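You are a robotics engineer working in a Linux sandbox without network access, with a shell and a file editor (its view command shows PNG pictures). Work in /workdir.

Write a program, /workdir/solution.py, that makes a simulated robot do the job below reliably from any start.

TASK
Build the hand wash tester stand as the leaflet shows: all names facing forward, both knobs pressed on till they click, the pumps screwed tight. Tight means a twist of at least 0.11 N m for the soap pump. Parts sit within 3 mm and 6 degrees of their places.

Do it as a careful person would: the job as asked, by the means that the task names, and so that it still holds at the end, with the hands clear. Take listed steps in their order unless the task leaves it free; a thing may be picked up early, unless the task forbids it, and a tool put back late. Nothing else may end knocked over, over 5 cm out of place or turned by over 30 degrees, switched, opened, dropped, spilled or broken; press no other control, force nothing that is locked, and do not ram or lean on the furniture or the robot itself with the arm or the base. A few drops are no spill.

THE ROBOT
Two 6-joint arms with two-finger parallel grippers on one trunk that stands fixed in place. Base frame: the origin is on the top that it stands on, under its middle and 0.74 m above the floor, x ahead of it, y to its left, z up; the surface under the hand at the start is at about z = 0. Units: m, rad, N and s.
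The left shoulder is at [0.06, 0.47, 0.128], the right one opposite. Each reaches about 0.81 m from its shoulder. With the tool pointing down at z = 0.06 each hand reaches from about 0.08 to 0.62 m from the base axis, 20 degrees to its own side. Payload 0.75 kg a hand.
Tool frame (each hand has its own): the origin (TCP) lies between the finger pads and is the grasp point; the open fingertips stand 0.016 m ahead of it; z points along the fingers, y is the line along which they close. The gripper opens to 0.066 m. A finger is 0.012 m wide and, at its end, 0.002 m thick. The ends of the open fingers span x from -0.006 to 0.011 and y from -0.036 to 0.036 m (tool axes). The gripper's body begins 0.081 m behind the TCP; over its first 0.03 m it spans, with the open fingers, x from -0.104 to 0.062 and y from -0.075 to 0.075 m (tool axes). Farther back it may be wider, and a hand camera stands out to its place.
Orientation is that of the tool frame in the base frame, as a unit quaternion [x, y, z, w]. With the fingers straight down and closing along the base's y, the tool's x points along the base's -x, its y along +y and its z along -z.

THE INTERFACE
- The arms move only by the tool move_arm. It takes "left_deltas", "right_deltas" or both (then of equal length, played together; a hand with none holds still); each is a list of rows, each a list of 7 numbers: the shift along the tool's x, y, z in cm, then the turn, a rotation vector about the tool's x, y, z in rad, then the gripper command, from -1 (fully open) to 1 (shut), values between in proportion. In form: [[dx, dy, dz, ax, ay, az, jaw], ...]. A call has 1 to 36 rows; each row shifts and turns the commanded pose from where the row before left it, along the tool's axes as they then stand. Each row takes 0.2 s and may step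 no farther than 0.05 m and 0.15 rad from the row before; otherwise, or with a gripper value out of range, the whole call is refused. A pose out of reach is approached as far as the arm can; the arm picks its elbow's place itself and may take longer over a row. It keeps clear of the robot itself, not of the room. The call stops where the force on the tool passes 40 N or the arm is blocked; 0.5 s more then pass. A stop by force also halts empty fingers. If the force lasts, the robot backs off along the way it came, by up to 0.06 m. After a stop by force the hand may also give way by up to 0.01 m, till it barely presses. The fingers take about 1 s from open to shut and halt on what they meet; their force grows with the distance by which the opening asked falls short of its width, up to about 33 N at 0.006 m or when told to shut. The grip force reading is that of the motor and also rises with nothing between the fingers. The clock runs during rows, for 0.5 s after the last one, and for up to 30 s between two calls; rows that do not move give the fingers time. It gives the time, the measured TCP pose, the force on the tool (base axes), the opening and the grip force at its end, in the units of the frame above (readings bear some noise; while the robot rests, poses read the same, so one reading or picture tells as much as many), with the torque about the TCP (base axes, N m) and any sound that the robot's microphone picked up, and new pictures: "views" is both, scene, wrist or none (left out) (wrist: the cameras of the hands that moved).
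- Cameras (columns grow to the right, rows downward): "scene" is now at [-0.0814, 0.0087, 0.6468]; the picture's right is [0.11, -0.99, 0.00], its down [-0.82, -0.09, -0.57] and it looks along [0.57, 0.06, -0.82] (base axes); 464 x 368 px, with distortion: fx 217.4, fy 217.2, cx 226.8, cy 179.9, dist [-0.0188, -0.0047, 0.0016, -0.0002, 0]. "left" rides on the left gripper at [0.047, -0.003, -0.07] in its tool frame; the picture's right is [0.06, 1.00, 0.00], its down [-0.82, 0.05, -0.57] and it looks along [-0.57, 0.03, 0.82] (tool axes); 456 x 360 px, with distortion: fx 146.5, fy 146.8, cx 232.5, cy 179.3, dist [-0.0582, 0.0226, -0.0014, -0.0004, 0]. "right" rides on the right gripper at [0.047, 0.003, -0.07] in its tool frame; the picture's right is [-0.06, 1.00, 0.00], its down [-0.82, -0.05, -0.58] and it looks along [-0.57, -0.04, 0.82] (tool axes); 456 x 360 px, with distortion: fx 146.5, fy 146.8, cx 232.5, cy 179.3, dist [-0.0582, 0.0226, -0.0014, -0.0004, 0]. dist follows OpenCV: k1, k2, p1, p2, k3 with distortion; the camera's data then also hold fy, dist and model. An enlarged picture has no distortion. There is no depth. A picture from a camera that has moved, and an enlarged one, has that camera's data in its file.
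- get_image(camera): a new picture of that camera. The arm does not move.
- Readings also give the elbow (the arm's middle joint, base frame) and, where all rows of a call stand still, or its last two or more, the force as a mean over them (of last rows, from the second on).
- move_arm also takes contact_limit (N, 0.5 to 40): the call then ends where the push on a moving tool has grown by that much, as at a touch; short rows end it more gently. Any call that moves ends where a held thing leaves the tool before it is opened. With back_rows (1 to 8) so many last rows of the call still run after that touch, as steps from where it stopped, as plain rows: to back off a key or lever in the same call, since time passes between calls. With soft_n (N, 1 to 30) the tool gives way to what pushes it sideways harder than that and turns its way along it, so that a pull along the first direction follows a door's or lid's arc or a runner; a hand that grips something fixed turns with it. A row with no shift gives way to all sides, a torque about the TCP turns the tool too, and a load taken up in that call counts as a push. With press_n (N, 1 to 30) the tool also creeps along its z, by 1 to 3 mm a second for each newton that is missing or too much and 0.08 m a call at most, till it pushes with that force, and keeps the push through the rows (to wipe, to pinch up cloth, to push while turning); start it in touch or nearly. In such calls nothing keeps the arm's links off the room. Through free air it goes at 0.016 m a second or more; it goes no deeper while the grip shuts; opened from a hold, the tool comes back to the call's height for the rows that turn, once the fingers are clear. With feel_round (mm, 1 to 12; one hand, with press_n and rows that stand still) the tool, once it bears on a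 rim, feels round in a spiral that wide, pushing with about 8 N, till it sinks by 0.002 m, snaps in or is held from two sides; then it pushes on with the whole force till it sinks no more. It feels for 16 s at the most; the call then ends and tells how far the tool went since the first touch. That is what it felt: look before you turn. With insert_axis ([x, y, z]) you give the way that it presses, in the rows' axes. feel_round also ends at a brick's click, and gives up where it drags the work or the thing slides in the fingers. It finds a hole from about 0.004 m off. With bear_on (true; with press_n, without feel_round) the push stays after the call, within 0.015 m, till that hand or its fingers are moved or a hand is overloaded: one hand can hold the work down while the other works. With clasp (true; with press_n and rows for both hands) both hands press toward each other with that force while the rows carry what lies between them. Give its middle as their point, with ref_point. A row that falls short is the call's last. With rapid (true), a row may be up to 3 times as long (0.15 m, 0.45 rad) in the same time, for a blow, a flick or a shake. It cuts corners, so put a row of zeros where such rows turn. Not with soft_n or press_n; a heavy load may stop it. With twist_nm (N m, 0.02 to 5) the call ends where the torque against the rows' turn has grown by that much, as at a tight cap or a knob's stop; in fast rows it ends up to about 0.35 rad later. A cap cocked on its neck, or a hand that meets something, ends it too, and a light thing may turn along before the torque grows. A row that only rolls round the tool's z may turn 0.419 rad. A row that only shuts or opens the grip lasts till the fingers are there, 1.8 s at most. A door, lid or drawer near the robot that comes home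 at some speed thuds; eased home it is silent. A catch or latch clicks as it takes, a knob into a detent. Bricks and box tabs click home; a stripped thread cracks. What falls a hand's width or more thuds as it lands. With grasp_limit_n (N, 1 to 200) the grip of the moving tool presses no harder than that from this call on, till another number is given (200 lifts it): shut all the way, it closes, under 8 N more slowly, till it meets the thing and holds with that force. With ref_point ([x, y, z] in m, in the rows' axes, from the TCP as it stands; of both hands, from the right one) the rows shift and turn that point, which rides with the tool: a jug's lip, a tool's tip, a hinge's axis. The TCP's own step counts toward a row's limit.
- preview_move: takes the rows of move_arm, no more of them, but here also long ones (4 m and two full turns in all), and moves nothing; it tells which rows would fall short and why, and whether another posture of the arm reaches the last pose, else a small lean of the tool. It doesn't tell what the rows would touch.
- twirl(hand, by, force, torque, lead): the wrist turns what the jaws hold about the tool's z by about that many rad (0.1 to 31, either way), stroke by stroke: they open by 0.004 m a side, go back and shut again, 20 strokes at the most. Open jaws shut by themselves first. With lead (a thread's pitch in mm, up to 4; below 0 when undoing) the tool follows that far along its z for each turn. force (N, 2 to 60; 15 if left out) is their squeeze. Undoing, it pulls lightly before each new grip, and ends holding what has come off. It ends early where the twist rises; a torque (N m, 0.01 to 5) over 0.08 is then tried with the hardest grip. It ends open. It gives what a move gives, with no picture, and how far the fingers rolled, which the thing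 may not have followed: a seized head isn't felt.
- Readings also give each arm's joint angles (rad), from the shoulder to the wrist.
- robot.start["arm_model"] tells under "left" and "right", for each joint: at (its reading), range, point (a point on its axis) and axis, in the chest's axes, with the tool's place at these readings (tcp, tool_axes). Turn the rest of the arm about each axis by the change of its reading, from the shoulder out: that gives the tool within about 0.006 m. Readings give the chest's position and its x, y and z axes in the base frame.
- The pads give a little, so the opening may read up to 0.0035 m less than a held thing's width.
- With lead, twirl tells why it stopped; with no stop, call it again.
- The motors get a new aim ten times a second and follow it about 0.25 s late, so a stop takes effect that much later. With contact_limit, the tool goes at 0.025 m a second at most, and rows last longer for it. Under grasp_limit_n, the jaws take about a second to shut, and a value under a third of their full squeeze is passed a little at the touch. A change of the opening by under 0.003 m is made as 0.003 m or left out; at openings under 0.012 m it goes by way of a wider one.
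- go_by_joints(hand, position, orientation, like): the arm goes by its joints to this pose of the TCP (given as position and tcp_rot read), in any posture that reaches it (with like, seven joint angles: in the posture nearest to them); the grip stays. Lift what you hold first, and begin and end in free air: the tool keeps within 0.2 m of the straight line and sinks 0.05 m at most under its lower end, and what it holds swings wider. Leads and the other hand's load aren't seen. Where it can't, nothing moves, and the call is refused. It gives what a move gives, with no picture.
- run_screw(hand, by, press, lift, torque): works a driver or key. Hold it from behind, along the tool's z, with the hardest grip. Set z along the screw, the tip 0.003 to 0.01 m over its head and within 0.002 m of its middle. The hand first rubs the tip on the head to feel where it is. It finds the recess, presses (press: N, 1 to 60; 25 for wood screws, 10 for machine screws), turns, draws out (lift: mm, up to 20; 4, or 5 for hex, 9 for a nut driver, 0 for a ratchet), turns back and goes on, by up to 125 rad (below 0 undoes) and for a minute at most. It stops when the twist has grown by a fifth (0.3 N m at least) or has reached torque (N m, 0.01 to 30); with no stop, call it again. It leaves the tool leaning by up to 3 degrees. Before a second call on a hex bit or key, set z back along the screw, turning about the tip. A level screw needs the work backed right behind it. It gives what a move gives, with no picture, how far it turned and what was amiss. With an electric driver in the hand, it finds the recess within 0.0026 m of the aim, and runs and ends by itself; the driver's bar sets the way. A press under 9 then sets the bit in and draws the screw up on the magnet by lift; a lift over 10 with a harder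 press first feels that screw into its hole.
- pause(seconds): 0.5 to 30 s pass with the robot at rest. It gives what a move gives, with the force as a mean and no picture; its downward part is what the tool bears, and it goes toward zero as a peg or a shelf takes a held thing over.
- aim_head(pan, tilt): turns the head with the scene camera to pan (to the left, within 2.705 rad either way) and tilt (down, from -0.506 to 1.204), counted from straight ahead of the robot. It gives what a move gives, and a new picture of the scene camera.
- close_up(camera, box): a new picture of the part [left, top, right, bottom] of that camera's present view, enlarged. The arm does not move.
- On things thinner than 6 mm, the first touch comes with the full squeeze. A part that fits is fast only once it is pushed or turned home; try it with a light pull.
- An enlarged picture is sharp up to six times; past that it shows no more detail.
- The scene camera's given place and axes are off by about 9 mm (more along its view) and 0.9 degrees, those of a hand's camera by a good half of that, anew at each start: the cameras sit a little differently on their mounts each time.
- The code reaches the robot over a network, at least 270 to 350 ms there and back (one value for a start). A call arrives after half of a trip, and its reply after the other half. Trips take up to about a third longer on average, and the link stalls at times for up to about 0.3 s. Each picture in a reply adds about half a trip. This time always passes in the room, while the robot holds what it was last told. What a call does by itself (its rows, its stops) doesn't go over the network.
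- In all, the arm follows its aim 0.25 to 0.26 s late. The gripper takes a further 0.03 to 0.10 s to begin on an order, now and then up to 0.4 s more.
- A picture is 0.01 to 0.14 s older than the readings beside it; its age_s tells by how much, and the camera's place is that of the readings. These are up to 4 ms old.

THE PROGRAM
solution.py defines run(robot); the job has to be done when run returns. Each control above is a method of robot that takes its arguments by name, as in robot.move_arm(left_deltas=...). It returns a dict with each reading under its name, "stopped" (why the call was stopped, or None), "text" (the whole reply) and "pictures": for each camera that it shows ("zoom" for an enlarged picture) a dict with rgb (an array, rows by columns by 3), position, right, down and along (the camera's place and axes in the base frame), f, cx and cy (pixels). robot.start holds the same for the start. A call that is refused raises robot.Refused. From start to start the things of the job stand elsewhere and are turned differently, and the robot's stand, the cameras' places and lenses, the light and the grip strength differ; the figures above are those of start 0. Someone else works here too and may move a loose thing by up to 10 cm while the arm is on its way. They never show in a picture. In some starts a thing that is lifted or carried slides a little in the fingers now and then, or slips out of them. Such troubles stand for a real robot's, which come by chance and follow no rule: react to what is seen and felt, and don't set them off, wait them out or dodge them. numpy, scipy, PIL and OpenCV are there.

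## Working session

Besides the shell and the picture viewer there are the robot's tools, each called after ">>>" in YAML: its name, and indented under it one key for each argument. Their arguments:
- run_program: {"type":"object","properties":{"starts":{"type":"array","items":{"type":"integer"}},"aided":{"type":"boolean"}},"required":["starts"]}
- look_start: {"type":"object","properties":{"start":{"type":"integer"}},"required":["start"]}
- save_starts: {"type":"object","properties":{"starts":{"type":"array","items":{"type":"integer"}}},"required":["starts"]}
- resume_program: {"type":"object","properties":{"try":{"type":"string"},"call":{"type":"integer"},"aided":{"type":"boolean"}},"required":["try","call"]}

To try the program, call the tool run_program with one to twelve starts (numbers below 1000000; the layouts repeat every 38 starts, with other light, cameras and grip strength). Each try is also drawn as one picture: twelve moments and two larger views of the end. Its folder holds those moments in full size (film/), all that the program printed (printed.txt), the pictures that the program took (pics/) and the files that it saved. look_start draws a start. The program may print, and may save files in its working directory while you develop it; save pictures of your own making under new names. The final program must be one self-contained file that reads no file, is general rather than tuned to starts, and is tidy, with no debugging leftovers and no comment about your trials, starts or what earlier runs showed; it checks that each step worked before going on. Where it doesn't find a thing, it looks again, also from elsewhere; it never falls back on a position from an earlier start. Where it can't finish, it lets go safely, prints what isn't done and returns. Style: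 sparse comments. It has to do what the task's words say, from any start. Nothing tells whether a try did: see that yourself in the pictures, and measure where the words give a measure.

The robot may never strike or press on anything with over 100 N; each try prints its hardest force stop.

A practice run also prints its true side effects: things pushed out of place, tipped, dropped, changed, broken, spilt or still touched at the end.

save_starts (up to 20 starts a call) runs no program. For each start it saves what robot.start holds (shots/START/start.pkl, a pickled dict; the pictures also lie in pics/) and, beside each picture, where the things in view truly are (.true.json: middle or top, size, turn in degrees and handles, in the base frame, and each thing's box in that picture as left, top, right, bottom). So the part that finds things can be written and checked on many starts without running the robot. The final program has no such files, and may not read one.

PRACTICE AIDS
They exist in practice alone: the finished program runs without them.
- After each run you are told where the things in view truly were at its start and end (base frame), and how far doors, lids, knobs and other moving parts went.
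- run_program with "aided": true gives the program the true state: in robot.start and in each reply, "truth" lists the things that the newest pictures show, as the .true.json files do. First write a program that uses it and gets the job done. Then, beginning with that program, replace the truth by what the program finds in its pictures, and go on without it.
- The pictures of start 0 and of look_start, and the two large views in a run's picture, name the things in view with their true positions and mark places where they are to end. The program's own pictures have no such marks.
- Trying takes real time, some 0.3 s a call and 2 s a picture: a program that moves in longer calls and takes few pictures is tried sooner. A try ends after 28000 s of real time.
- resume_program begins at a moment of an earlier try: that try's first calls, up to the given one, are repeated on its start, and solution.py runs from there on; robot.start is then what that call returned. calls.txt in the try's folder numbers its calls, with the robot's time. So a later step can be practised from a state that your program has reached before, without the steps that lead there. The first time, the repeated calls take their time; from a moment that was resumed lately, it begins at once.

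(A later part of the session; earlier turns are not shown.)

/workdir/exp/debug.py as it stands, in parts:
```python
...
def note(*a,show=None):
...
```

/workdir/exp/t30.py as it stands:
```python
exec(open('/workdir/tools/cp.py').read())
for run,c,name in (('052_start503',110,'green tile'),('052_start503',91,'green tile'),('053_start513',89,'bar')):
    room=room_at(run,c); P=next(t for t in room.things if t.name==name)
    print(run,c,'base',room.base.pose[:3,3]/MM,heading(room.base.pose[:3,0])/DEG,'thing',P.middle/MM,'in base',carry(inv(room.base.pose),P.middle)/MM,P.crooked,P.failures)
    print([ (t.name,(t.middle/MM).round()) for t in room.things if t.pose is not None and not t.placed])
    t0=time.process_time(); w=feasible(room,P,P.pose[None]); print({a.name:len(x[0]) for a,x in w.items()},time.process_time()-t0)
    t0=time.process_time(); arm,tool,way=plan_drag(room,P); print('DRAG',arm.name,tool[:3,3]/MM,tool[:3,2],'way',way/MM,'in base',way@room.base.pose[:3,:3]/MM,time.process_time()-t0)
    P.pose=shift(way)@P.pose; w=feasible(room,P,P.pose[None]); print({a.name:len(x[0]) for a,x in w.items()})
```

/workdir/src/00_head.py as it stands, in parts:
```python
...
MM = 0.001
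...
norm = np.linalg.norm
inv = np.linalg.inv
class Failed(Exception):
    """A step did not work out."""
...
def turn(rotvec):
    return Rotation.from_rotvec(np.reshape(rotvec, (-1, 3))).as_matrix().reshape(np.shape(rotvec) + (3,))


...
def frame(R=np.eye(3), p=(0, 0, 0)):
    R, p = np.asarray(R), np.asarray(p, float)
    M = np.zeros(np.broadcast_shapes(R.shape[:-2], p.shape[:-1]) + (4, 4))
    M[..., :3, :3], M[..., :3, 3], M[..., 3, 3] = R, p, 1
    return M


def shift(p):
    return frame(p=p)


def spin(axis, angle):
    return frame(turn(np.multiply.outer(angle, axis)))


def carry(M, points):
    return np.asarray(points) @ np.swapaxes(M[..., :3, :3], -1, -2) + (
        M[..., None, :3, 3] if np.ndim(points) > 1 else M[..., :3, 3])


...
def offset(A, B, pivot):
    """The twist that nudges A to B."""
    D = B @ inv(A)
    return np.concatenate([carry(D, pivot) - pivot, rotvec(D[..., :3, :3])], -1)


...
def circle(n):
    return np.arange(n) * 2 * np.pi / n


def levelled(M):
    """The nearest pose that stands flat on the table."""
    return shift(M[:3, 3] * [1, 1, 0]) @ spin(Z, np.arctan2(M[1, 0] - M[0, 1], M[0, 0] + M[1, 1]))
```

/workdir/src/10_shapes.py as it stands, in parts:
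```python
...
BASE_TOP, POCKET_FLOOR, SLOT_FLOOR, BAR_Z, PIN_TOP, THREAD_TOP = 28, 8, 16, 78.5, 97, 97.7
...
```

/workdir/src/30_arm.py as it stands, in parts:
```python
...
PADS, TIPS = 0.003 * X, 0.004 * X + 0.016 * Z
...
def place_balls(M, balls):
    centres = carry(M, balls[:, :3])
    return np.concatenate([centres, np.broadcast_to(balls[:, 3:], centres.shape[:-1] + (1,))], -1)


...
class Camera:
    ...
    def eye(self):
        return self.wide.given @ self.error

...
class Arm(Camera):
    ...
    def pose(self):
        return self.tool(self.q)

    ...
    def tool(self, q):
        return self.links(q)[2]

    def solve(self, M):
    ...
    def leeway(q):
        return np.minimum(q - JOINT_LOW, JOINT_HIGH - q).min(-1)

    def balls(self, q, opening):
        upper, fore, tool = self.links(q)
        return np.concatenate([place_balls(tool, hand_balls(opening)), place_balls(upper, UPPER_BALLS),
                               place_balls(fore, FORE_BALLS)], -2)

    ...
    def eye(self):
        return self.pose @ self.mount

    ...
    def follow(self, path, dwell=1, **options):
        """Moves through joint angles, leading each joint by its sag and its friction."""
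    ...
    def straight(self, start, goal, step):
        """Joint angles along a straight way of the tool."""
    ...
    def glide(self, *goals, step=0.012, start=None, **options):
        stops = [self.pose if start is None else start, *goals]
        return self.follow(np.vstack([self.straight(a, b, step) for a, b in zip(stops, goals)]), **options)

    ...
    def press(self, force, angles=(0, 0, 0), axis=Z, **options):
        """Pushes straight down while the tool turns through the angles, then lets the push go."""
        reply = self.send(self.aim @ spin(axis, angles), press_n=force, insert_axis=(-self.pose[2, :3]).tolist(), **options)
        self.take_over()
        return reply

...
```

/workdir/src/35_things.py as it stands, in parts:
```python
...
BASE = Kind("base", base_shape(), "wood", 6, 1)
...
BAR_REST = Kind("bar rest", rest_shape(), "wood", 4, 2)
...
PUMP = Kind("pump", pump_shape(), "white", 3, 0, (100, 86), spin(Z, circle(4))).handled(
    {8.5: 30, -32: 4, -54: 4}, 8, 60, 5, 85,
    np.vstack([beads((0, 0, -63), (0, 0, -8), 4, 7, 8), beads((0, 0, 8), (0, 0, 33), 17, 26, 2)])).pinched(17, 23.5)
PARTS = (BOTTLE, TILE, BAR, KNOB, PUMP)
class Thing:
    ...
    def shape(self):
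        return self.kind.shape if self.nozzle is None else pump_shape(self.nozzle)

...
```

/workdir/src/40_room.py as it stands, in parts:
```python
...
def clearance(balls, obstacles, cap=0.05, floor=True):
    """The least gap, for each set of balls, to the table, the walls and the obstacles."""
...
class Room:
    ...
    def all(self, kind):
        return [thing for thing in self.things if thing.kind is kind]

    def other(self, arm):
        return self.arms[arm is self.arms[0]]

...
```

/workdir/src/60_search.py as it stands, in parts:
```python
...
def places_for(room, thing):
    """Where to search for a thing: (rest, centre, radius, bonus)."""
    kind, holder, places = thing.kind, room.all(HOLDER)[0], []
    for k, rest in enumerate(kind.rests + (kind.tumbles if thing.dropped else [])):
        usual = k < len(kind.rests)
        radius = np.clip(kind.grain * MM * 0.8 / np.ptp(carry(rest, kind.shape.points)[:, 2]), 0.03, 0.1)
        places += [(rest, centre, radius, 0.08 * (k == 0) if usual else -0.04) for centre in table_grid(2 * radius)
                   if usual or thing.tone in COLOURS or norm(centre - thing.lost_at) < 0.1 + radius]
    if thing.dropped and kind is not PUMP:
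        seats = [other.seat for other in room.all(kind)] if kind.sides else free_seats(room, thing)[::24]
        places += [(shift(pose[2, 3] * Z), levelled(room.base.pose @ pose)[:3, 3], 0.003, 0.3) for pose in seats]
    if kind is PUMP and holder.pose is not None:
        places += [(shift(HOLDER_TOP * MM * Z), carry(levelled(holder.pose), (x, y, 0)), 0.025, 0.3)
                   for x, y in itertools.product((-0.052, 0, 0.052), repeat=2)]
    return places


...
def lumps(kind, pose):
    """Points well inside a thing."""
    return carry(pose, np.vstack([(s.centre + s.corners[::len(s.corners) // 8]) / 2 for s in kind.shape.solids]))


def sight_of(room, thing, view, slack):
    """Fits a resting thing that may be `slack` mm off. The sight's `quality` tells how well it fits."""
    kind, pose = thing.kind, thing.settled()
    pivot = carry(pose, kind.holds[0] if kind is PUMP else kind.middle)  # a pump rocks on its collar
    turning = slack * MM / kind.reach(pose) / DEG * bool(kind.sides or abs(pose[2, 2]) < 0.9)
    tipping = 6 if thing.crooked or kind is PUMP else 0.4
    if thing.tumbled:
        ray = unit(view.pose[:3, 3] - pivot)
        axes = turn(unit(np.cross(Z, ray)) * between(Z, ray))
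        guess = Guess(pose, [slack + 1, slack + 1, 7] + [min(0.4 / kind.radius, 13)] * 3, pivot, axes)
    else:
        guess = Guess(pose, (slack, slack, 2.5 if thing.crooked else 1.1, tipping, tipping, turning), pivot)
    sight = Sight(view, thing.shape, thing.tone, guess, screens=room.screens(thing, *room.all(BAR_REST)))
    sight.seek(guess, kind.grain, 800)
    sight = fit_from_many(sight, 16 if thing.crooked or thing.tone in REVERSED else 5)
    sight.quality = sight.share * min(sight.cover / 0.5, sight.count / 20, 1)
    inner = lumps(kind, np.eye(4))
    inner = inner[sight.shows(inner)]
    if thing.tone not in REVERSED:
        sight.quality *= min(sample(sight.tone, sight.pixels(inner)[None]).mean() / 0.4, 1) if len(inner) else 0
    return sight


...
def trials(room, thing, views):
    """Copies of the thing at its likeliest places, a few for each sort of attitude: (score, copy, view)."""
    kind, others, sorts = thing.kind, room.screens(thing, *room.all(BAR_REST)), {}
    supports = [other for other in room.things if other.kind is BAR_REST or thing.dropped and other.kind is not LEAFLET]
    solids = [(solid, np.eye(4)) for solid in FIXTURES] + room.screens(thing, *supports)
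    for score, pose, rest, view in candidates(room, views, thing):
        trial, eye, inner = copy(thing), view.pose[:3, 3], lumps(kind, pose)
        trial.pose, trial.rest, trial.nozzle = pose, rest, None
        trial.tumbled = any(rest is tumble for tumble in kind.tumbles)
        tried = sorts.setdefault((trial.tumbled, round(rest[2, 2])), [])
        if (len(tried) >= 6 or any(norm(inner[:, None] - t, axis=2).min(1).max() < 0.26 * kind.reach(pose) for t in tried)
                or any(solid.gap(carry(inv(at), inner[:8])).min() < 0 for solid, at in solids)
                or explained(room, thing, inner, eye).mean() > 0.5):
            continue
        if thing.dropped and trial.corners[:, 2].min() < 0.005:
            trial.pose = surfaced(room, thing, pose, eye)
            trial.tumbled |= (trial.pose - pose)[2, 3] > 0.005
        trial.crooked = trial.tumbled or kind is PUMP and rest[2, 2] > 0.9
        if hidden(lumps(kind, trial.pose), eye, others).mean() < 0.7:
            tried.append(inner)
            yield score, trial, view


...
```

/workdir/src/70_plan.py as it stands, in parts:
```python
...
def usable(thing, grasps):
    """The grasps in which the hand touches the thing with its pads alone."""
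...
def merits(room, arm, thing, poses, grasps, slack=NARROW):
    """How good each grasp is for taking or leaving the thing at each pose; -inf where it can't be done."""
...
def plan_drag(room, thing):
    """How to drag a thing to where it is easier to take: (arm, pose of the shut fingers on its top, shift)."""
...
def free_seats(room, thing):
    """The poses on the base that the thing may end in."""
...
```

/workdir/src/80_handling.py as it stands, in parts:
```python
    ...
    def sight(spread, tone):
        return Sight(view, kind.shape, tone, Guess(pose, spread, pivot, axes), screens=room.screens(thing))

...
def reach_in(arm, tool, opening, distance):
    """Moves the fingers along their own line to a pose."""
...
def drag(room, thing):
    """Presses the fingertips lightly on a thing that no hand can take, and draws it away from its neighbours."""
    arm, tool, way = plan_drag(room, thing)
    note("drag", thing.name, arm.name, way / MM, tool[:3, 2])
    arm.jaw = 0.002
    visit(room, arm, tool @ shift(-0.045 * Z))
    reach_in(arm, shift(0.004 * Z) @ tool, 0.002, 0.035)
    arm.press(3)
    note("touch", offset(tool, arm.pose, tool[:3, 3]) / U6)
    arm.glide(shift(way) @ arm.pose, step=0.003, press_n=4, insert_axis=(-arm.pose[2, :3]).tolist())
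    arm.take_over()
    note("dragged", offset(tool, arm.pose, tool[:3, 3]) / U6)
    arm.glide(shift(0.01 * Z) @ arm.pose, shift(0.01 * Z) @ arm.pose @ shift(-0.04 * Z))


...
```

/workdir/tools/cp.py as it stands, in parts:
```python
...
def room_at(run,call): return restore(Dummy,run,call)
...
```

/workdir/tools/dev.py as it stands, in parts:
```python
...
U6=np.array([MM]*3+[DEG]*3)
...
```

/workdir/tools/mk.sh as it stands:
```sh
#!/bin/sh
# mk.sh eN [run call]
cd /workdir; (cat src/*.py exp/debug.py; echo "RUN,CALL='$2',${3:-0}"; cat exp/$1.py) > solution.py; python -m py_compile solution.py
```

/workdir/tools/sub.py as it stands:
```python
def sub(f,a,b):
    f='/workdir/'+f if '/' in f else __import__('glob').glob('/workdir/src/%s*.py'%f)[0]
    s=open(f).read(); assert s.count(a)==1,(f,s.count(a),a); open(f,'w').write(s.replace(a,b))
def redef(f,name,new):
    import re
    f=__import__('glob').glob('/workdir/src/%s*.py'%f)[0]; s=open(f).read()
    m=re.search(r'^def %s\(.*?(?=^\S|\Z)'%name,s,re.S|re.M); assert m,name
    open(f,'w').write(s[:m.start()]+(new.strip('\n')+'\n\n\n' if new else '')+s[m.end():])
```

```bash
cd /workdir && cat > exp/t31.py <<'E'
exec(open('/workdir/tools/cp.py').read())
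for run,c,name in (('053_start513',89,'bar'),('052_start503',110,'green tile'),):
    room=room_at(run,c); thing=next(t for t in room.things if t.name==name)
    kind, obstacles, rng = thing.kind, room.obstacles(thing), np.random.default_rng(thing.failures)
    line = carry(thing.pose, kind.holds[0] if kind is PUMP else kind.middle) + np.outer(np.arange(50) * MM, Z)
    top = line[np.min([solid.gap(carry(inv(thing.pose), line)) for solid in kind.shape.solids], 0) < 0][-1]
    leans = rng.normal(0, 0.3, (200, 3)) * [1, 1, 0]
    tools = frame(turn(leans), top) @ spin(Z, circle(200)) @ spin(Y, np.pi) @ shift(-TIPS)
    grasps, options = usable(thing, kind.grasps), []
    print(name,top)
    for length, direction in itertools.product((0.02, 0.035), spin(Z, circle(16))[:, :3, 0]):
        steps = shift(np.outer(np.linspace(0, length, 6), direction))
        gaps = clearance(place_balls(steps @ thing.pose, kind.balls), obstacles, floor=False)
        ease = max(merits(room, arm, thing, steps[-1:] @ thing.pose, grasps).max() for arm in room.arms)
        out=[]
        for arm in room.arms:
            q = arm.solve(np.concatenate([[tools @ shift(-0.04 * Z)], steps[:, None] @ tools]))
            gap = clearance(arm.balls(q, 0), obstacles, 0.012).min(0)
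            out+=[(int((gap>0.002).sum()),int((arm.leeway(q).min(0) > 0.1).sum()))]
        print(length,(direction@room.base.pose[:3,:3])[:2],gaps/MM,round(ease,1),out)
E
python exp/t31.py
```

```text
bar [0.42 0.08 0.02]
0.02 [0.1  0.99] [ -8.86 -10.18 -10.18 -11.3  -11.38 -11.46] -inf [(85, 132), (26, 15)]
0.02 [-0.29  0.96] [ -8.86 -10.32 -10.18 -10.99 -12.45 -13.37] -inf [(85, 131), (26, 11)]
0.02 [-0.63  0.77] [ -8.86 -10.4  -12.15 -13.07 -12.82 -11.46] -inf [(89, 132), (24, 9)]
0.02 [-0.88  0.47] [ -8.86 -10.4  -13.37 -10.4  -10.67 -10.68] -inf [(79, 132), (24, 9)]
0.02 [-0.99  0.1 ] [ -8.86 -10.6  -13.37 -10.4  -10.4  -12.34] -inf [(78, 132), (14, 12)]
0.02 [-0.96 -0.29] [ -8.86 -10.4  -13.37 -10.22  -9.5  -10.97] -inf [(81, 132), (9, 15)]
0.02 [-0.77 -0.63] [ -8.86 -10.4  -12.37 -12.75  -9.87  -8.54] -inf [(97, 132), (8, 18)]
0.02 [-0.47 -0.88] [ -8.86 -10.04  -9.81 -11.41 -13.01 -13.5 ] -inf [(92, 132), (8, 19)]
0.02 [-0.1  -0.99] [ -8.86  -8.94  -7.81 -11.79 -12.62 -15.78] -inf [(91, 132), (13, 19)]
0.02 [ 0.29 -0.96] [ -8.86  -8.6  -10.06 -11.52 -15.17 -16.78] -inf [(88, 132), (16, 19)]
0.02 [ 0.63 -0.77] [ -8.86  -9.91 -12.69 -12.54 -12.24 -15.34] -inf [(90, 131), (23, 19)]
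0.02 [ 0.88 -0.47] [ -8.86 -10.8  -13.53  -9.87  -7.54 -11.21] -inf [(93, 131), (24, 19)]
0.02 [ 0.99 -0.1 ] [ -8.86 -11.14 -12.86  -8.86  -8.88 -12.88] -inf [(103, 132), (26, 19)]
0.02 [0.96 0.29] [ -8.86 -10.86 -13.41 -10.18  -9.27 -11.5 ] -inf [(101, 129), (28, 19)]
0.02 [0.77 0.63] [ -8.86 -10.18 -12.9  -12.22  -9.95  -9.95] -inf [(94, 130), (26, 19)]
0.02 [0.47 0.88] [ -8.86 -10.18 -10.34 -11.94 -13.54 -12.86] -inf [(87, 130), (25, 17)]
0.035 [0.1  0.99] [ -8.86 -10.18 -11.34 -11.47 -11.61 -11.74] -inf [(61, 122), (17, 8)]
0.035 [-0.29  0.96] [ -8.86 -10.18 -11.72 -13.37 -12.82 -12.56] -inf [(65, 131), (17, 6)]
0.035 [-0.63  0.77] [ -8.86 -11.46 -12.38 -10.77 -10.84 -12.68] -inf [(56, 130), (20, 6)]
0.035 [-0.88  0.47] [ -8.86 -13.02 -10.32 -11.59 -13.04 -10.17] -inf [(60, 130), (16, 6)]
0.035 [-0.99  0.1 ] [ -8.86 -13.37 -10.4  -13.15 -10.4  -12.92] -inf [(68, 131), (5, 6)]
0.035 [-0.96 -0.29] [ -8.86 -13.12  -8.6  -11.9   -9.59 -10.85] -inf [(65, 132), (2, 9)]
0.035 [-0.77 -0.63] [ -8.86 -11.65 -11.31  -9.17 -12.52 -14.06] -inf [(69, 132), (1, 18)]
0.035 [-0.47 -0.88] [ -8.86  -9.41 -12.21 -14.38 -16.35 -16.33] -inf [(73, 132), (1, 19)]
0.035 [-0.1  -0.99] [ -8.86  -7.   -12.82 -16.57 -16.55 -16.53] -inf [(54, 130), (2, 19)]
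0.035 [ 0.29 -0.96] [ -8.86  -9.69 -13.25 -16.78 -16.76 -16.75] -inf [(64, 130), (5, 18)]
0.035 [ 0.63 -0.77] [ -8.86 -11.99 -11.15 -16.11 -16.79 -16.79] -inf [(72, 130), (16, 18)]
0.035 [ 0.88 -0.47] [ -8.86 -13.55  -8.03 -12.13 -13.1  -16.42] -inf [(82, 130), (19, 18)]
0.035 [ 0.99 -0.1 ] [ -8.86 -13.6   -8.3  -13.82  -7.13 -13.62] -inf [(98, 119), (25, 19)]
0.035 [0.96 0.29] [ -8.86 -13.6  -10.09 -12.43  -9.95 -11.21] -inf [(94, 111), (26, 19)]
0.035 [0.77 0.63] [ -8.86 -12.18 -10.78  -9.95 -13.05  -9.91] -inf [(86, 112), (23, 19)]
0.035 [0.47 0.88] [ -8.86 -10.18 -12.74 -12.46  -9.66 -10.82] -inf [(66, 114), (19, 16)]
green tile [0.22 0.04 0.04]
0.02 [-1.   -0.08] [ -4.18  -4.18  -8.16 -10.29 -10.62 -10.96] -inf [(0, 165), (2, 131)]
0.02 [-0.89 -0.46] [ -4.18  -4.18  -7.29 -10.85 -11.38  -9.54] -7.9 [(5, 165), (4, 131)]
0.02 [-0.65 -0.76] [ -4.18  -4.18  -5.35  -8.35 -10.93 -12.42] -5.7 [(62, 165), (47, 127)]
0.02 [-0.3  -0.95] [-4.18 -4.18 -4.17 -4.25 -5.47 -6.69] -5.3 [(76, 165), (54, 126)]
0.02 [ 0.08 -1.  ] [-4.18 -4.17 -4.17 -4.17 -4.17 -4.17] -4.8 [(78, 166), (54, 126)]
0.02 [ 0.46 -0.89] [-4.18 -4.17 -4.17 -4.17 -4.17 -4.17] -5.7 [(78, 167), (54, 129)]
0.02 [ 0.76 -0.65] [-4.18 -4.17 -4.17 -4.17 -4.17 -4.17] -6.0 [(78, 167), (54, 130)]
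0.02 [ 0.95 -0.3 ] [-4.18 -4.17 -4.17 -4.17 -4.17 -4.17] -7.8 [(78, 167), (54, 130)]
0.02 [1.   0.08] [-4.18 -4.17 -4.17 -4.17 -4.17 -4.17] -7.8 [(71, 167), (47, 131)]
0.02 [0.89 0.46] [-4.18 -4.18 -4.17 -4.17 -4.17 -4.17] -8.4 [(40, 167), (18, 131)]
0.02 [0.65 0.76] [-4.18 -4.18 -4.18 -4.18 -5.39 -8.44] -8.2 [(13, 167), (3, 131)]
0.02 [0.3  0.95] [ -4.18  -4.18  -4.18  -4.6   -8.41 -12.22] -inf [(1, 167), (0, 131)]
0.02 [-0.08  1.  ] [ -4.18  -4.18  -4.18  -5.13  -9.12 -13.1 ] -inf [(1, 167), (0, 131)]
0.02 [-0.46  0.89] [ -4.18  -4.18  -4.18  -5.24  -7.4  -10.95] -inf [(8, 167), (0, 131)]
0.02 [-0.76  0.65] [-4.18 -4.18 -5.88 -8.93 -7.94 -6.09] -inf [(12, 167), (6, 131)]
0.02 [-0.95  0.3 ] [ -4.18  -4.18  -7.39 -11.2  -13.41 -12.19] -inf [(1, 166), (2, 131)]
0.035 [-1.   -0.08] [ -4.18  -7.16 -10.46 -11.04 -11.62 -12.2 ] -inf [(0, 165), (0, 130)]
0.035 [-0.89 -0.46] [ -4.18  -6.41 -12.29  -9.93 -13.14 -12.13] -5.7 [(0, 165), (0, 120)]
0.035 [-0.65 -0.76] [ -4.18  -4.71  -9.64 -11.66  -6.76  -4.18] -3.0 [(64, 165), (24, 112)]
0.035 [-0.3  -0.95] [-4.18 -4.18 -4.86 -6.95 -4.17 -2.9 ] -3.2 [(76, 165), (52, 110)]
0.035 [ 0.08 -1.  ] [-4.18 -4.17 -4.17 -4.17 -4.17 -1.77] -3.4 [(78, 165), (52, 110)]
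0.035 [ 0.46 -0.89] [-4.18 -4.17 -4.17 -4.17 -4.17 -4.  ] -2.6 [(78, 167), (54, 119)]
0.035 [ 0.76 -0.65] [-4.18 -4.17 -4.17 -4.17 -4.16 -4.16] -3.7 [(78, 167), (54, 128)]
0.035 [ 0.95 -0.3 ] [-4.18 -4.17 -4.17 -4.17 -4.17 -4.16] -7.2 [(78, 166), (54, 130)]
0.035 [1.   0.08] [-4.18 -4.17 -4.17 -4.17 -4.17 -4.17] -7.8 [(64, 166), (42, 130)]
0.035 [0.89 0.46] [-4.18 -4.17 -4.17 -4.17 -5.52 -8.29] -8.1 [(13, 167), (4, 130)]
0.035 [0.65 0.76] [ -4.18  -4.18  -4.18  -9.2  -14.07 -18.98] -inf [(0, 167), (0, 131)]
0.035 [0.3  0.95] [ -4.18  -4.18  -6.51 -13.17 -19.36 -26.03] -inf [(0, 167), (0, 131)]
0.035 [-0.08  1.  ] [ -4.18  -4.18  -7.12 -14.1  -21.08 -27.4 ] -inf [(0, 167), (0, 131)]
0.035 [-0.46  0.89] [ -4.18  -4.18  -5.62 -11.84 -17.48 -15.63] -inf [(0, 167), (0, 131)]
0.035 [-0.76  0.65] [ -4.18  -5.11  -9.24  -6.74 -10.   -14.87] -inf [(0, 166), (0, 130)]
0.035 [-0.95  0.3 ] [ -4.18  -6.58 -13.1  -11.88  -9.75  -7.61] -inf [(0, 165), (0, 130)]
```

```bash
cd /workdir && python - <<'E'
exec(open('/workdir/tools/sub.py').read())
redef('70','plan_drag','''def plan_drag(room, thing):
    """How to drag a thing to where it is easier to take: (arm, pose of the shut fingers on its top, shift)."""
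    kind, pose, rng = thing.kind, thing.pose, np.random.default_rng(thing.failures)
    centre = kind.holds[0] if kind is PUMP else kind.middle
    line = carry(pose, centre) + np.outer(np.arange(50) * MM, Z)
    top = line[np.min([solid.gap(carry(inv(pose), line)) for solid in kind.shape.solids], 0) < 0][-1]
    leans = rng.normal(0, 0.3, (200, 3)) * [1, 1, 0]
    tools = frame(turn(leans), top) @ spin(Z, circle(200)) @ spin(Y, np.pi) @ shift(-TIPS)
    core = kind.balls[norm(kind.balls[:, :3] - centre, axis=1) < 0.06]  # its far ends can swing aside
    downhill = max([*pose.T[:3, :3], *-pose.T[:3, :3]], key=lambda axis: axis[2])
    grasps, options = usable(thing, kind.grasps), []
    for length, direction in itertools.product((0.02, 0.035), spin(Z, circle(16))[:, :3, 0]):
        steps = shift(np.outer(np.linspace(0, length, 6), direction))
        gaps = clearance(place_balls(steps @ pose, core), room.obstacles(thing, *room.all(BAR_REST)), 0.01, floor=False)
        if gaps.min() < min(gaps[0], 0) - 1.5 * MM:
            continue
        ease = max(merits(room, arm, thing, steps[-1:] @ pose, grasps).max() for arm in room.arms)
        worth = np.clip(ease, -10, -6) + 4 * downhill @ direction + 50 * (gaps[-1] - length) + rng.normal(0, 0.3)
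        for arm in room.arms:
            q = arm.solve(np.concatenate([[tools @ shift(-0.045 * Z)], steps[:, None] @ tools]))
            gap = clearance(arm.balls(q, 0), room.obstacles(thing), 0.012).min(0)
            free = np.flatnonzero((gap > 0.002) & (arm.leeway(q).min(0) > 0.1) & (np.ptp(q, axis=0).max(1) < 0.7))
            options += [(worth + 200 * gap[k] - 3 * norm(leans[k]), arm, tools[k], length * direction) for k in free]
    if not options:
        raise Failed(f"no hand can drag the {thing.name} free")
    return max(options, key=lambda option: option[0])[1:]
''')
E
python exp/t30.py | grep -v "^\[("; tools/mk.sh e18 051_start503 70
```

```text
052_start503 110 base [234.82  13.44   1.08] 175.24264930811523 thing [221.57  44.36  34.29] in base [ 15.77 -29.7   33.23] True 4
{'left': 0, 'right': 0} 0.06536263500000006
DRAG left [221.47  49.69  55.9 ] [ 0.01 -0.08 -1.  ] way [-7.65 18.48  0.  ] in base [  9.16 -17.78   0.01] 2.054139369
{'left': 25, 'right': 6}
052_start503 91 base [234.81  13.46   1.05] 175.23271083343406 thing [225.17  50.09  31.3 ] in base [ 12.65 -35.7   30.25] False 1
{'left': 0, 'right': 0} 0.13199988899999981
DRAG right [226.71  53.64  62.33] [-0.    0.01 -1.  ] way [-7.65 18.48  0.  ] in base [  9.16 -17.78   0.  ] 8.591303781
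{'left': 59, 'right': 25}
053_start513 89 base [314.11  57.6    0.04] -84.24323002309646 thing [419.78  78.07  12.4 ] in base [ -9.8  107.16  12.6 ] True 1
{'left': 0, 'right': 0} 0.02794668900000019
DRAG left [421.22  75.1   31.56] [-0.04 -0.06 -1.  ] way [-14.14 -14.14   0.  ] in base [ 12.65 -15.49  -0.01] 7.089891296999999
{'left': 0, 'right': 0}
```

>>> resume_program:
  try: "050_start503"
  call: 263
  aided: true

```text
start 503: the program ran to its end; ended at 920 s after 93 calls; force stops 0; side effects: none; picture: runs/054_start503/film.png
truly, at the start (base frame, m): tester base middle [0.241, 0.015, 0.048], turned 175.0 degrees; pink tester bottle middle [0.506, 0.394, 0.047], turned -93.0 degrees; pink scent tile middle [0.246, 0.355, 0.015], turned 159.0 degrees; yellow tester bottle middle [0.359, 0.204, 0.047], turned -15.0 degrees; yellow scent tile middle [0.523, 0.264, 0.015], turned 40.0 degrees; green tester bottle middle [0.284, 0.218, 0.047], turned -94.0 degrees; green scent tile middle [0.176, 0.15, 0.015], turned 1.0 degrees; purple tester bottle middle [0.157, 0.355, 0.047], turned -55.0 degrees; purple scent tile middle [0.265, 0.119, 0.015], turned 76.0 degrees; locking bar middle [0.453, 0.002, 0.015], turned -91.0 degrees; soap pump middle [0.153, -0.274, 0.019], turned 80.0 degrees; soap pump middle [0.47, -0.197, 0.019], turned 107.0 degrees; soap pump middle [0.215, -0.126, 0.019], turned -51.0 degrees; soap pump middle [0.519, -0.294, 0.019], turned 45.0 degrees; locking knob middle [0.265, -0.084, 0.009], turned 125.0 degrees; locking knob middle [0.105, -0.132, 0.009], turned 12.0 degrees
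truly, at the end (base frame, m): tester base middle [0.241, 0.015, 0.048], turned 175.0 degrees; pink tester bottle middle [0.329, -0.008, 0.055], turned 175.0 degrees; pink scent tile middle [0.334, 0.042, 0.031], turned 175.0 degrees; yellow tester bottle middle [0.269, -0.004, 0.055], turned 175.0 degrees; yellow scent tile middle [0.274, 0.047, 0.031], turned 175.0 degrees; green tester bottle middle [0.21, 0.001, 0.055], turned 175.0 degrees; green scent tile middle [0.23, 0.056, 0.034], turned 179.0 degrees; purple tester bottle middle [0.15, 0.006, 0.055], turned 175.0 degrees; purple scent tile middle [0.265, 0.119, 0.015], turned 76.0 degrees; locking bar middle [0.453, 0.002, 0.015], turned -91.0 degrees; soap pump middle [0.153, -0.274, 0.019], turned 80.0 degrees; soap pump middle [0.47, -0.197, 0.019], turned 107.0 degrees; soap pump middle [0.215, -0.126, 0.019], turned -51.0 degrees; soap pump middle [0.519, -0.294, 0.019], turned 45.0 degrees; locking knob middle [0.265, -0.084, 0.009], turned 125.0 degrees; locking knob middle [0.105, -0.132, 0.009], turned 12.0 degrees
no hand can move the green tile
no hand can move the green tile
no hand can move the green tile
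the fingers missed the green tile
the green tile isn't where it was
no hand can move the green tile
```

```bash
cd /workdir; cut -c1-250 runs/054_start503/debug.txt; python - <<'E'
import cv2,numpy as np,glob
fs=sorted(glob.glob('runs/054_start503/fits/*.jpg'))
ims=[cv2.resize(cv2.imread(f),(380,300)) for f in fs[6:22]]
ims+= [0*ims[0]]*(-len(ims)%4)
cv2.imwrite('view/a.png',np.vstack([np.hstack(ims[i:i+4]) for i in range(0,len(ims),4)]))
E
```

```text
[75 679s]#1 base 0.847 453 [ 0.11 -1.43  0.92 -0.04  0.02  0.21] [0.56 0.2  0.99 0.28 0.28 0.13]
[81 679s] spot green tile [(1.0, 1), (1.0, 1), (1.0, 1)]
[82 679s]#2 measure green tile 1.0 0.522 [ 0.38  0.24 -0.77  0.97 -0.32  0.23]
[82 679s]   face 1 0.894 1.72 0.437
[82 679s]   face 3 0.893 1.779 0.005
[84 707s] decided green tile False [0.45, 0.46, 0.46, 0.59] [227.07  43.94  31.62] [ 0. -0.  1.]
[84 707s]#3 measure green tile 0.767 0.5 [-0.39 -0.6  -0.64 -0.01 -0.01  0.21]
[84 707s]   face 0 0.537 3.441 0.016
[84 707s] CHECKPOINT 84
[87 718s]#4 measure green tile 0.893 0.542 [-2.59  6.75  0.31 -0.03 -0.01  0.17]
[87 718s]   face 1 0.378 4.478 0.464
[87 718s] FAILED no hand can move the green tile (array([224.09,  50.09,  31.29]), array([ 1.  ,  0.01, -0.  , -0.01,  1.  ,  0.  ,  0.  , -0.  ,  1.  ])) False [1.5 0.  0.  0. ]
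[93 729s]#5 base 0.862 418 [-0.01 -0.1   0.16 -0.03  0.01  0.01] [0.57 0.21 1.   0.28 0.27 0.14]
[93 729s] CHECKPOINT 93
[93 729s] FAILED no hand can move the green tile (array([224.09,  50.09,  31.29]), array([ 1.  ,  0.01, -0.  , -0.01,  1.  ,  0.  ,  0.  , -0.  ,  1.  ])) False [1.5 0.  0.  0. ]
[96 732s]#6 base 0.868 421 [ 0.03 -0.13 -0.17  0.02 -0.03  0.02] [0.57 0.21 1.   0.28 0.27 0.14]
[96 732s] CHECKPOINT 96
[96 732s] drag green tile left [ 0. 20.  0.] [ 0.03 -0.05 -1.  ]
[99 751s] at grasp [-1.14 -0.55  0.67  0.04 -0.04 -0.01]
[101 754s] touch [-0.11 -3.04  4.73 -0.68 -0.31 -0.  ]
[103 758s] dragged [-0.33  9.56 -4.99 -2.47 -0.83 -0.2 ]
[104 760s] FAILED no hand can move the green tile None False [1.5 0.  0.  0. ]
[110 770s]#7 base 0.837 421 [-0.01  0.08  0.01  0.01  0.02 -0.01] [0.56 0.2  1.   0.28 0.28 0.13]
[116 770s] spot green tile [(1.0, 1), (1.0, 1), (0.97, 1)]
[117 770s]#8 measure green tile 0.968 0.522 [ 0.18  0.15 -0.3  -0.17  0.3  -0.38]
[117 770s]   face 1 0.894 1.723 0.438
[117 770s]   face 3 0.893 1.781 0.005
[119 797s] decided green tile False [0.51, 0.51, 0.55, 0.69] [225.47  54.52  30.24] [0. 0. 1.]
[119 797s]#9 measure green tile 0.677 0.474 [ 0.68 -0.26  0.5   0.01 -0.05 -0.32]
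[119 797s]   face 1 0.296 1.923 0.382
[119 797s] CHECKPOINT 119
[119 797s] detour -3.868 12
[119 797s] take green tile left [0.23 0.05 0.03] [-0.17  0.   -0.98]
[122 813s]#10 measure green tile 0.565 0.662 [ 0.7   1.89  0.22 -0.02  0.03  0.17]
[124 819s] at grasp [ 1.63 -0.81  5.21 -0.62 -0.45  0.34]
[125 821s] gripped green tile 0.0 21.0
[125 821s] FAILED the fingers missed the green tile (array([226.84,  56.14,  30.96]), array([ 1.  ,  0.01, -0.  , -0.01,  1.  ,  0.  ,  0.  , -0.  ,  1.  ])) False [1.5 0.  0.  0. ]
[131 833s]#11 base 0.877 421 [ 0.01 -0.07  0.04 -0.01  0.    0.02] [0.56 0.21 0.99 0.28 0.27 0.13]
[131 833s] CHECKPOINT 131
[131 833s] detour -0.704 12
[131 833s] take green tile left [0.23 0.06 0.03] [-0.17  0.   -0.98]
[133 839s]#12 measure green tile 0.238 0.355 [-0.19 -7.82  0.07  0.01  0.   -0.65]
[133 839s] FAILED the green tile isn't where it was None False [1.5 0.  0.  0. ]
[139 850s]#13 base 0.849 427 [-0.05  0.21  0.11  0.01  0.02 -0.04] [0.56 0.2  1.   0.28 0.27 0.14]
[145 850s] spot green tile [(0.97, 1), (0.95, 1), (0.96, 1)]
[146 850s]#14 measure green tile 1.0 0.511 [ 0.39  0.03 -0.67 -1.21  1.04  0.33]
[146 850s]   face 1 0.893 1.718 0.457
[146 850s]   face 3 0.891 1.777 0.007
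[148 878s] decided green tile True [0.26, 0.66, 0.66, 0.66] [222.46  41.02  34.05] [ 0.04  1.   -0.02]
[148 878s]#15 measure green tile 0.788 0.433 [-1.02  0.11 -0.34  2.25 -4.23 -2.02]
[148 878s]   face 3 0.788 3.267 0.004
[148 878s] CHECKPOINT 148
[150 885s]#16 measure green tile 0.763 0.382 [ 1.83  0.03 -0.35 -0.42  1.86  1.44]
[150 885s]   face 1 0.939 4.102 0.35
[150 885s]   face 3 0.928 4.216 0.003
[150 885s] drag green tile left [ 0. 20.  0.] [-0.05 -0.26 -0.97]
[154 905s] at grasp [ 1.04  0.35 -1.3  -0.02  0.22  0.12]
[156 908s] touch [ 1.46 -0.54  2.77 -0.14 -0.    0.16]
[158 912s] dragged [ 2.44 13.96  2.11 -1.7  -0.42 -0.09]
[159 914s] FAILED no hand can move the green tile None True [1.5 0.  0.  0. ]
[163 919s] CHECKPOINT 163
```

View /workdir/view/a.png

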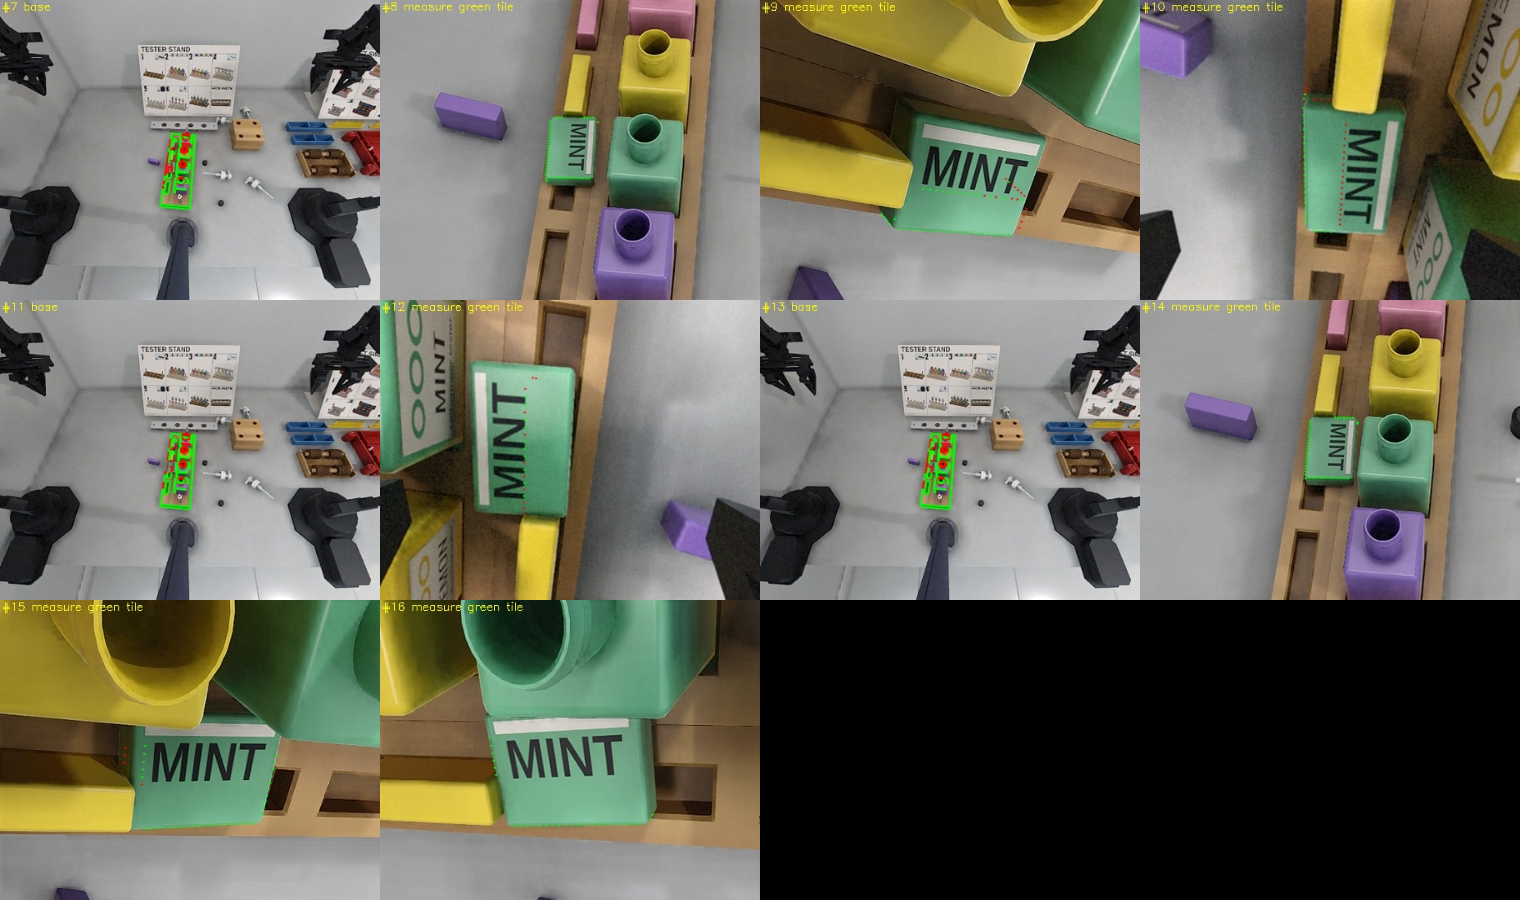

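```bash
cd /workdir && python - <<'E'
exec(open('/workdir/tools/sub.py').read())
sub('70','''itertools.product((0.02, 0.035), spin''','''itertools.product((0.028, 0.042), spin''')
sub('70','''        ease = max(merits(room, arm, thing, steps[-1:] @ pose, grasps).max() for arm in room.arms)
''','''        ease = max(merits(room, arm, thing, steps[3:4] @ pose, grasps).max() for arm in room.arms)  # it lags behind
''')
sub('80','''    reach_in(arm, shift(0.004 * Z) @ tool, 0.002, 0.035)
    arm.press(3)
    note("touch", offset(tool, arm.pose, tool[:3, 3]) / U6)
    arm.glide(shift(way) @ arm.pose, step=0.003, press_n=4, insert_axis=(-arm.pose[2, :3]).tolist())
''','''    reach_in(arm, tool, 0.002, 0.035)
    path = [arm.q] * 8 + list(arm.straight(arm.pose, shift(way) @ arm.pose, 0.003))
    arm.follow(path, press_n=5, insert_axis=(-arm.pose[2, :3]).tolist())
''')
sub('60','''def sight_of(room, thing, view, slack):''','''def seats_of(room, thing):
    """The places on the base that a thing may have fallen into."""
    seats = [other.seat for other in room.all(thing.kind)] if thing.kind.sides else free_seats(room, thing)[::24]
    return room.base.pose @ np.array(seats)


def sunk(room, thing):
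    """Whether the thing would reach into the base where that has no room for it."""
    inner = carry(inv(room.base.pose), lumps(thing.kind, thing.pose))
    beside = norm(carry(seats_of(room, thing), thing.kind.middle) - thing.middle, axis=1).min()
    return BASE.shape.solids[0].gap(inner).min() < -0.002 and beside > 0.005


def sight_of(room, thing, view, slack):''')
sub('60','''        seats = [other.seat for other in room.all(kind)] if kind.sides else free_seats(room, thing)[::24]
        places += [(shift(pose[2, 3] * Z), levelled(room.base.pose @ pose)[:3, 3], 0.003, 0.3) for pose in seats]
''','''        places += [(shift(pose[2, 3] * Z), levelled(pose)[:3, 3], 0.003, 0.3) for pose in seats_of(room, thing)]
''')
E
grep -n "def spot(" -A16 src/60_search.py; cat > exp/t32.py <<'E'
exec(open('/workdir/tools/cp.py').read())
print([ (k.name, (lumps(k,np.eye(4))[:,2].min()/MM).round(1)) for k in PARTS])
E
python exp/t32.py
```

```text
215:def spot(room, thing, camera, views):
216-    """Finds a thing in views from where the camera now is, and confirms it in a close-up. Returns the rival fits."""
217-    fits = []
218-    for score, trial, view in trials(room, thing, views):
219-        sight = sight_of(room, trial, view, thing.kind.grain)
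220-        trial.pose = sight.thing.pose
221-        fits.append((sight.quality + score * (0.3 if thing.dropped else 1) - trial.oddness, trial, sight))
222-    fits = [(trial, sight) for _, trial, sight in sorted(fits, key=lambda f: -f[0]) if sight.quality > 0.45 + trial.oddness]
223-    note("spot", thing.name, [(round(float(s.quality), 2), int(t.tumbled)) for t, s in fits[:3]])
224-    for trial, _ in fits[:2]:
225-        thing.adopt(trial)
226-        if measure(room, thing, camera.shoot(thing.corners), 2):
227-            return [(rival, sight) for rival, sight in fits if norm(rival.middle - thing.middle) < 0.05][:12]
228-    thing.pose = None
229-    return []
230-
231-
[('bottle', np.float64(17.5)), ('tile', np.float64(7.5)), ('bar', np.float64(1.8)), ('knob', np.float64(3.8)), ('pump', np.float64(-65.1))]
```

```bash
cd /workdir && python - <<'E'
exec(open('/workdir/tools/sub.py').read())
sub('60','''        fits.append((sight.quality + score * (0.3 if thing.dropped else 1) - trial.oddness, trial, sight))
''','''        if trial.tumbled or not (thing.dropped and sunk(room, trial)):
            fits.append((sight.quality + score * (0.3 if thing.dropped else 1) - trial.oddness, trial, sight))
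''')
sub('60','''            trial.tumbled |= (trial.pose - pose)[2, 3] > 0.005
''','''            lift = (trial.pose - pose)[2, 3]
            if not trial.tumbled and abs(lift - BASE_TOP * MM) < 0.006:
                trial.rest = shift(BASE_TOP * MM * Z) @ rest
            else:
                trial.tumbled |= lift > 0.005
''')
E
tools/mk.sh e18 051_start503 70
```

```text
(no output)
```

>>> resume_program:
  try: "050_start503"
  call: 263
  aided: true

```text
start 503: the program ran to its end; ended at 827 s after 61 calls; force stops 0; side effects: none; picture: runs/055_start503/film.png
truly, at the start (base frame, m): tester base middle [0.241, 0.015, 0.048], turned 175.0 degrees; pink tester bottle middle [0.506, 0.394, 0.047], turned -93.0 degrees; pink scent tile middle [0.246, 0.355, 0.015], turned 159.0 degrees; yellow tester bottle middle [0.359, 0.204, 0.047], turned -15.0 degrees; yellow scent tile middle [0.523, 0.264, 0.015], turned 40.0 degrees; green tester bottle middle [0.284, 0.218, 0.047], turned -94.0 degrees; green scent tile middle [0.176, 0.15, 0.015], turned 1.0 degrees; purple tester bottle middle [0.157, 0.355, 0.047], turned -55.0 degrees; purple scent tile middle [0.265, 0.119, 0.015], turned 76.0 degrees; locking bar middle [0.453, 0.002, 0.015], turned -91.0 degrees; soap pump middle [0.153, -0.274, 0.019], turned 80.0 degrees; soap pump middle [0.47, -0.197, 0.019], turned 107.0 degrees; soap pump middle [0.215, -0.126, 0.019], turned -51.0 degrees; soap pump middle [0.519, -0.294, 0.019], turned 45.0 degrees; locking knob middle [0.265, -0.084, 0.009], turned 125.0 degrees; locking knob middle [0.105, -0.132, 0.009], turned 12.0 degrees
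truly, at the end (base frame, m): tester base middle [0.241, 0.015, 0.048], turned 175.0 degrees; pink tester bottle middle [0.329, -0.008, 0.055], turned 175.0 degrees; pink scent tile middle [0.334, 0.042, 0.031], turned 175.0 degrees; yellow tester bottle middle [0.269, -0.004, 0.055], turned 175.0 degrees; yellow scent tile middle [0.274, 0.047, 0.031], turned 175.0 degrees; green tester bottle middle [0.21, 0.001, 0.055], turned 175.0 degrees; green scent tile middle [0.229, 0.064, 0.034], turned 180.0 degrees; purple tester bottle middle [0.15, 0.006, 0.055], turned 175.0 degrees; purple scent tile middle [0.265, 0.119, 0.015], turned 76.0 degrees; locking bar middle [0.453, 0.002, 0.015], turned -91.0 degrees; soap pump middle [0.153, -0.274, 0.019], turned 80.0 degrees; soap pump middle [0.47, -0.197, 0.019], turned 107.0 degrees; soap pump middle [0.215, -0.126, 0.019], turned -51.0 degrees; soap pump middle [0.519, -0.294, 0.019], turned 45.0 degrees; locking knob middle [0.265, -0.084, 0.009], turned 125.0 degrees; locking knob middle [0.105, -0.132, 0.009], turned 12.0 degrees
no hand can move the green tile
no hand can move the green tile
no hand can move the green tile
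no hand can move the green tile
no hand can move the green tile
no hand can move the green tile
```

```bash
cd /workdir && cut -c1-250 runs/055_start503/debug.txt; cat > tools/grid.py <<'E'
import cv2,numpy as np,glob,sys
run=sys.argv[1]; ns=[int(x) for x in sys.argv[2].split(',')] if len(sys.argv)>2 else None
fs=sorted(glob.glob('/workdir/runs/%s/fits/*.jpg'%run))
fs=[f for f in fs if ns is None or int(f[-7:-4]) in ns]
ims=[cv2.resize(cv2.imread(f),(380,300)) for f in fs[:16]]
ims+= [0*ims[0]]*(-len(ims)%4)
cv2.imwrite('/workdir/view/a.png',np.vstack([np.hstack(ims[i:i+4]) for i in range(0,len(ims),4)]))
E
python tools/grid.py 055_start503 2,3,7,8,9,10,11,12
```

```text
[75 679s]#1 base 0.847 453 [ 0.12 -1.44  0.91 -0.04  0.02  0.21] [0.56 0.2  0.99 0.28 0.28 0.13]
[81 679s] spot green tile [(1.0, 0), (1.0, 0), (1.0, 0)]
[82 679s]#2 measure green tile 1.0 0.556 [-0.09  0.11  0.05  0.   -0.02  0.2 ]
[82 679s]   face 1 0.889 1.714 0.442
[82 679s]   face 3 0.888 1.774 0.005
[84 706s] decided green tile False [0.48, 0.87, 0.87, 0.87] [222.19  47.    33.71] [ 0.  1. -0.]
[84 706s]#3 measure green tile 0.868 0.579 [ 0.18  0.24  0.26 -0.01  0.   -0.02]
[84 706s]   face 1 0.725 3.556 0.454
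[84 706s]   face 3 0.754 3.652 0.015
[84 706s] CHECKPOINT 84
[84 706s] FAILED no hand can move the green tile (array([222.37,  47.24,  33.97]), array([-1.  ,  0.  , -0.01,  0.01,  0.  , -1.  , -0.  , -1.  , -0.  ])) False [1.5 0.  0.  0. ]
[90 719s]#4 base 0.879 421 [ 0.   -0.08  0.17 -0.02  0.02  0.  ] [0.57 0.21 0.99 0.28 0.27 0.14]
[90 719s] CHECKPOINT 90
[90 719s] FAILED no hand can move the green tile (array([222.37,  47.24,  33.97]), array([-1.  ,  0.  , -0.01,  0.01,  0.  , -1.  , -0.  , -1.  , -0.  ])) False [1.5 0.  0.  0. ]
[93 722s]#5 base 0.877 420 [ 0.   -0.02 -0.03 -0.02 -0.    0.  ] [0.57 0.21 1.   0.28 0.27 0.14]
[93 722s] CHECKPOINT 93
[93 722s] drag green tile left [-28.   0.   0.] [-0.01 -0.15 -0.99]
[96 736s] at grasp [0.64 2.15 3.02 0.09 0.08 0.46]
[98 742s] dragged [-13.67   2.42   1.07  -0.98  -0.86   1.62]
[99 744s] FAILED no hand can move the green tile None False [1.5 0.  0.  0. ]
[105 754s]#6 base 0.827 416 [-0.06  0.04 -0.01  0.04 -0.01 -0.  ] [0.57 0.21 1.   0.28 0.28 0.14]
[111 754s] spot green tile [(1.0, 0), (1.0, 0), (0.88, 0)]
[112 754s]#7 measure green tile 1.0 0.622 [ 0.06 -0.    0.08  0.   -0.02  0.16]
[112 754s]   face 1 0.894 1.757 0.439
[112 754s]   face 3 0.893 1.819 0.004
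[114 784s] decided green tile False [0.82, 0.95, 0.97, 0.97] [214.12  43.38  34.04] [0. 1. 0.]
[114 784s]#8 measure green tile 0.972 0.567 [-0.12  0.07 -0.15  0.    0.02  0.04]
[114 784s]   face 1 0.797 3.855 0.521
[114 784s]   face 3 0.78 3.176 0.005
[114 784s] CHECKPOINT 114
[114 784s] FAILED no hand can move the green tile (array([214.01,  43.46,  33.89]), array([-1.  ,  0.  , -0.01,  0.01, -0.  , -1.  , -0.  , -1.  ,  0.  ])) False [1.5 0.  0.  0. ]
[118 794s]#9 base 0.864 418 [ 0.08 -0.08 -0.1  -0.04 -0.02  0.01] [0.57 0.21 1.   0.28 0.27 0.14]
[118 794s] CHECKPOINT 118
[118 794s] FAILED no hand can move the green tile (array([214.01,  43.46,  33.89]), array([-1.  ,  0.  , -0.01,  0.01, -0.  , -1.  , -0.  , -1.  ,  0.  ])) False [1.5 0.  0.  0. ]
[121 797s]#10 base 0.845 409 [-0.03  0.12  0.09  0.03  0.02 -0.01] [0.57 0.21 1.   0.28 0.27 0.14]
[121 797s] CHECKPOINT 121
[121 797s] drag green tile left [10.72 25.87  0.  ] [-0.05 -0.26 -0.97]
[124 813s] at grasp [ 1.79 -1.85  2.99 -0.49 -0.36  0.1 ]
[126 819s] dragged [11.03 16.28  1.84 -2.2  -1.   -0.22]
[127 821s] FAILED no hand can move the green tile None False [1.5 0.  0.  0. ]
[131 827s] CHECKPOINT 131
```

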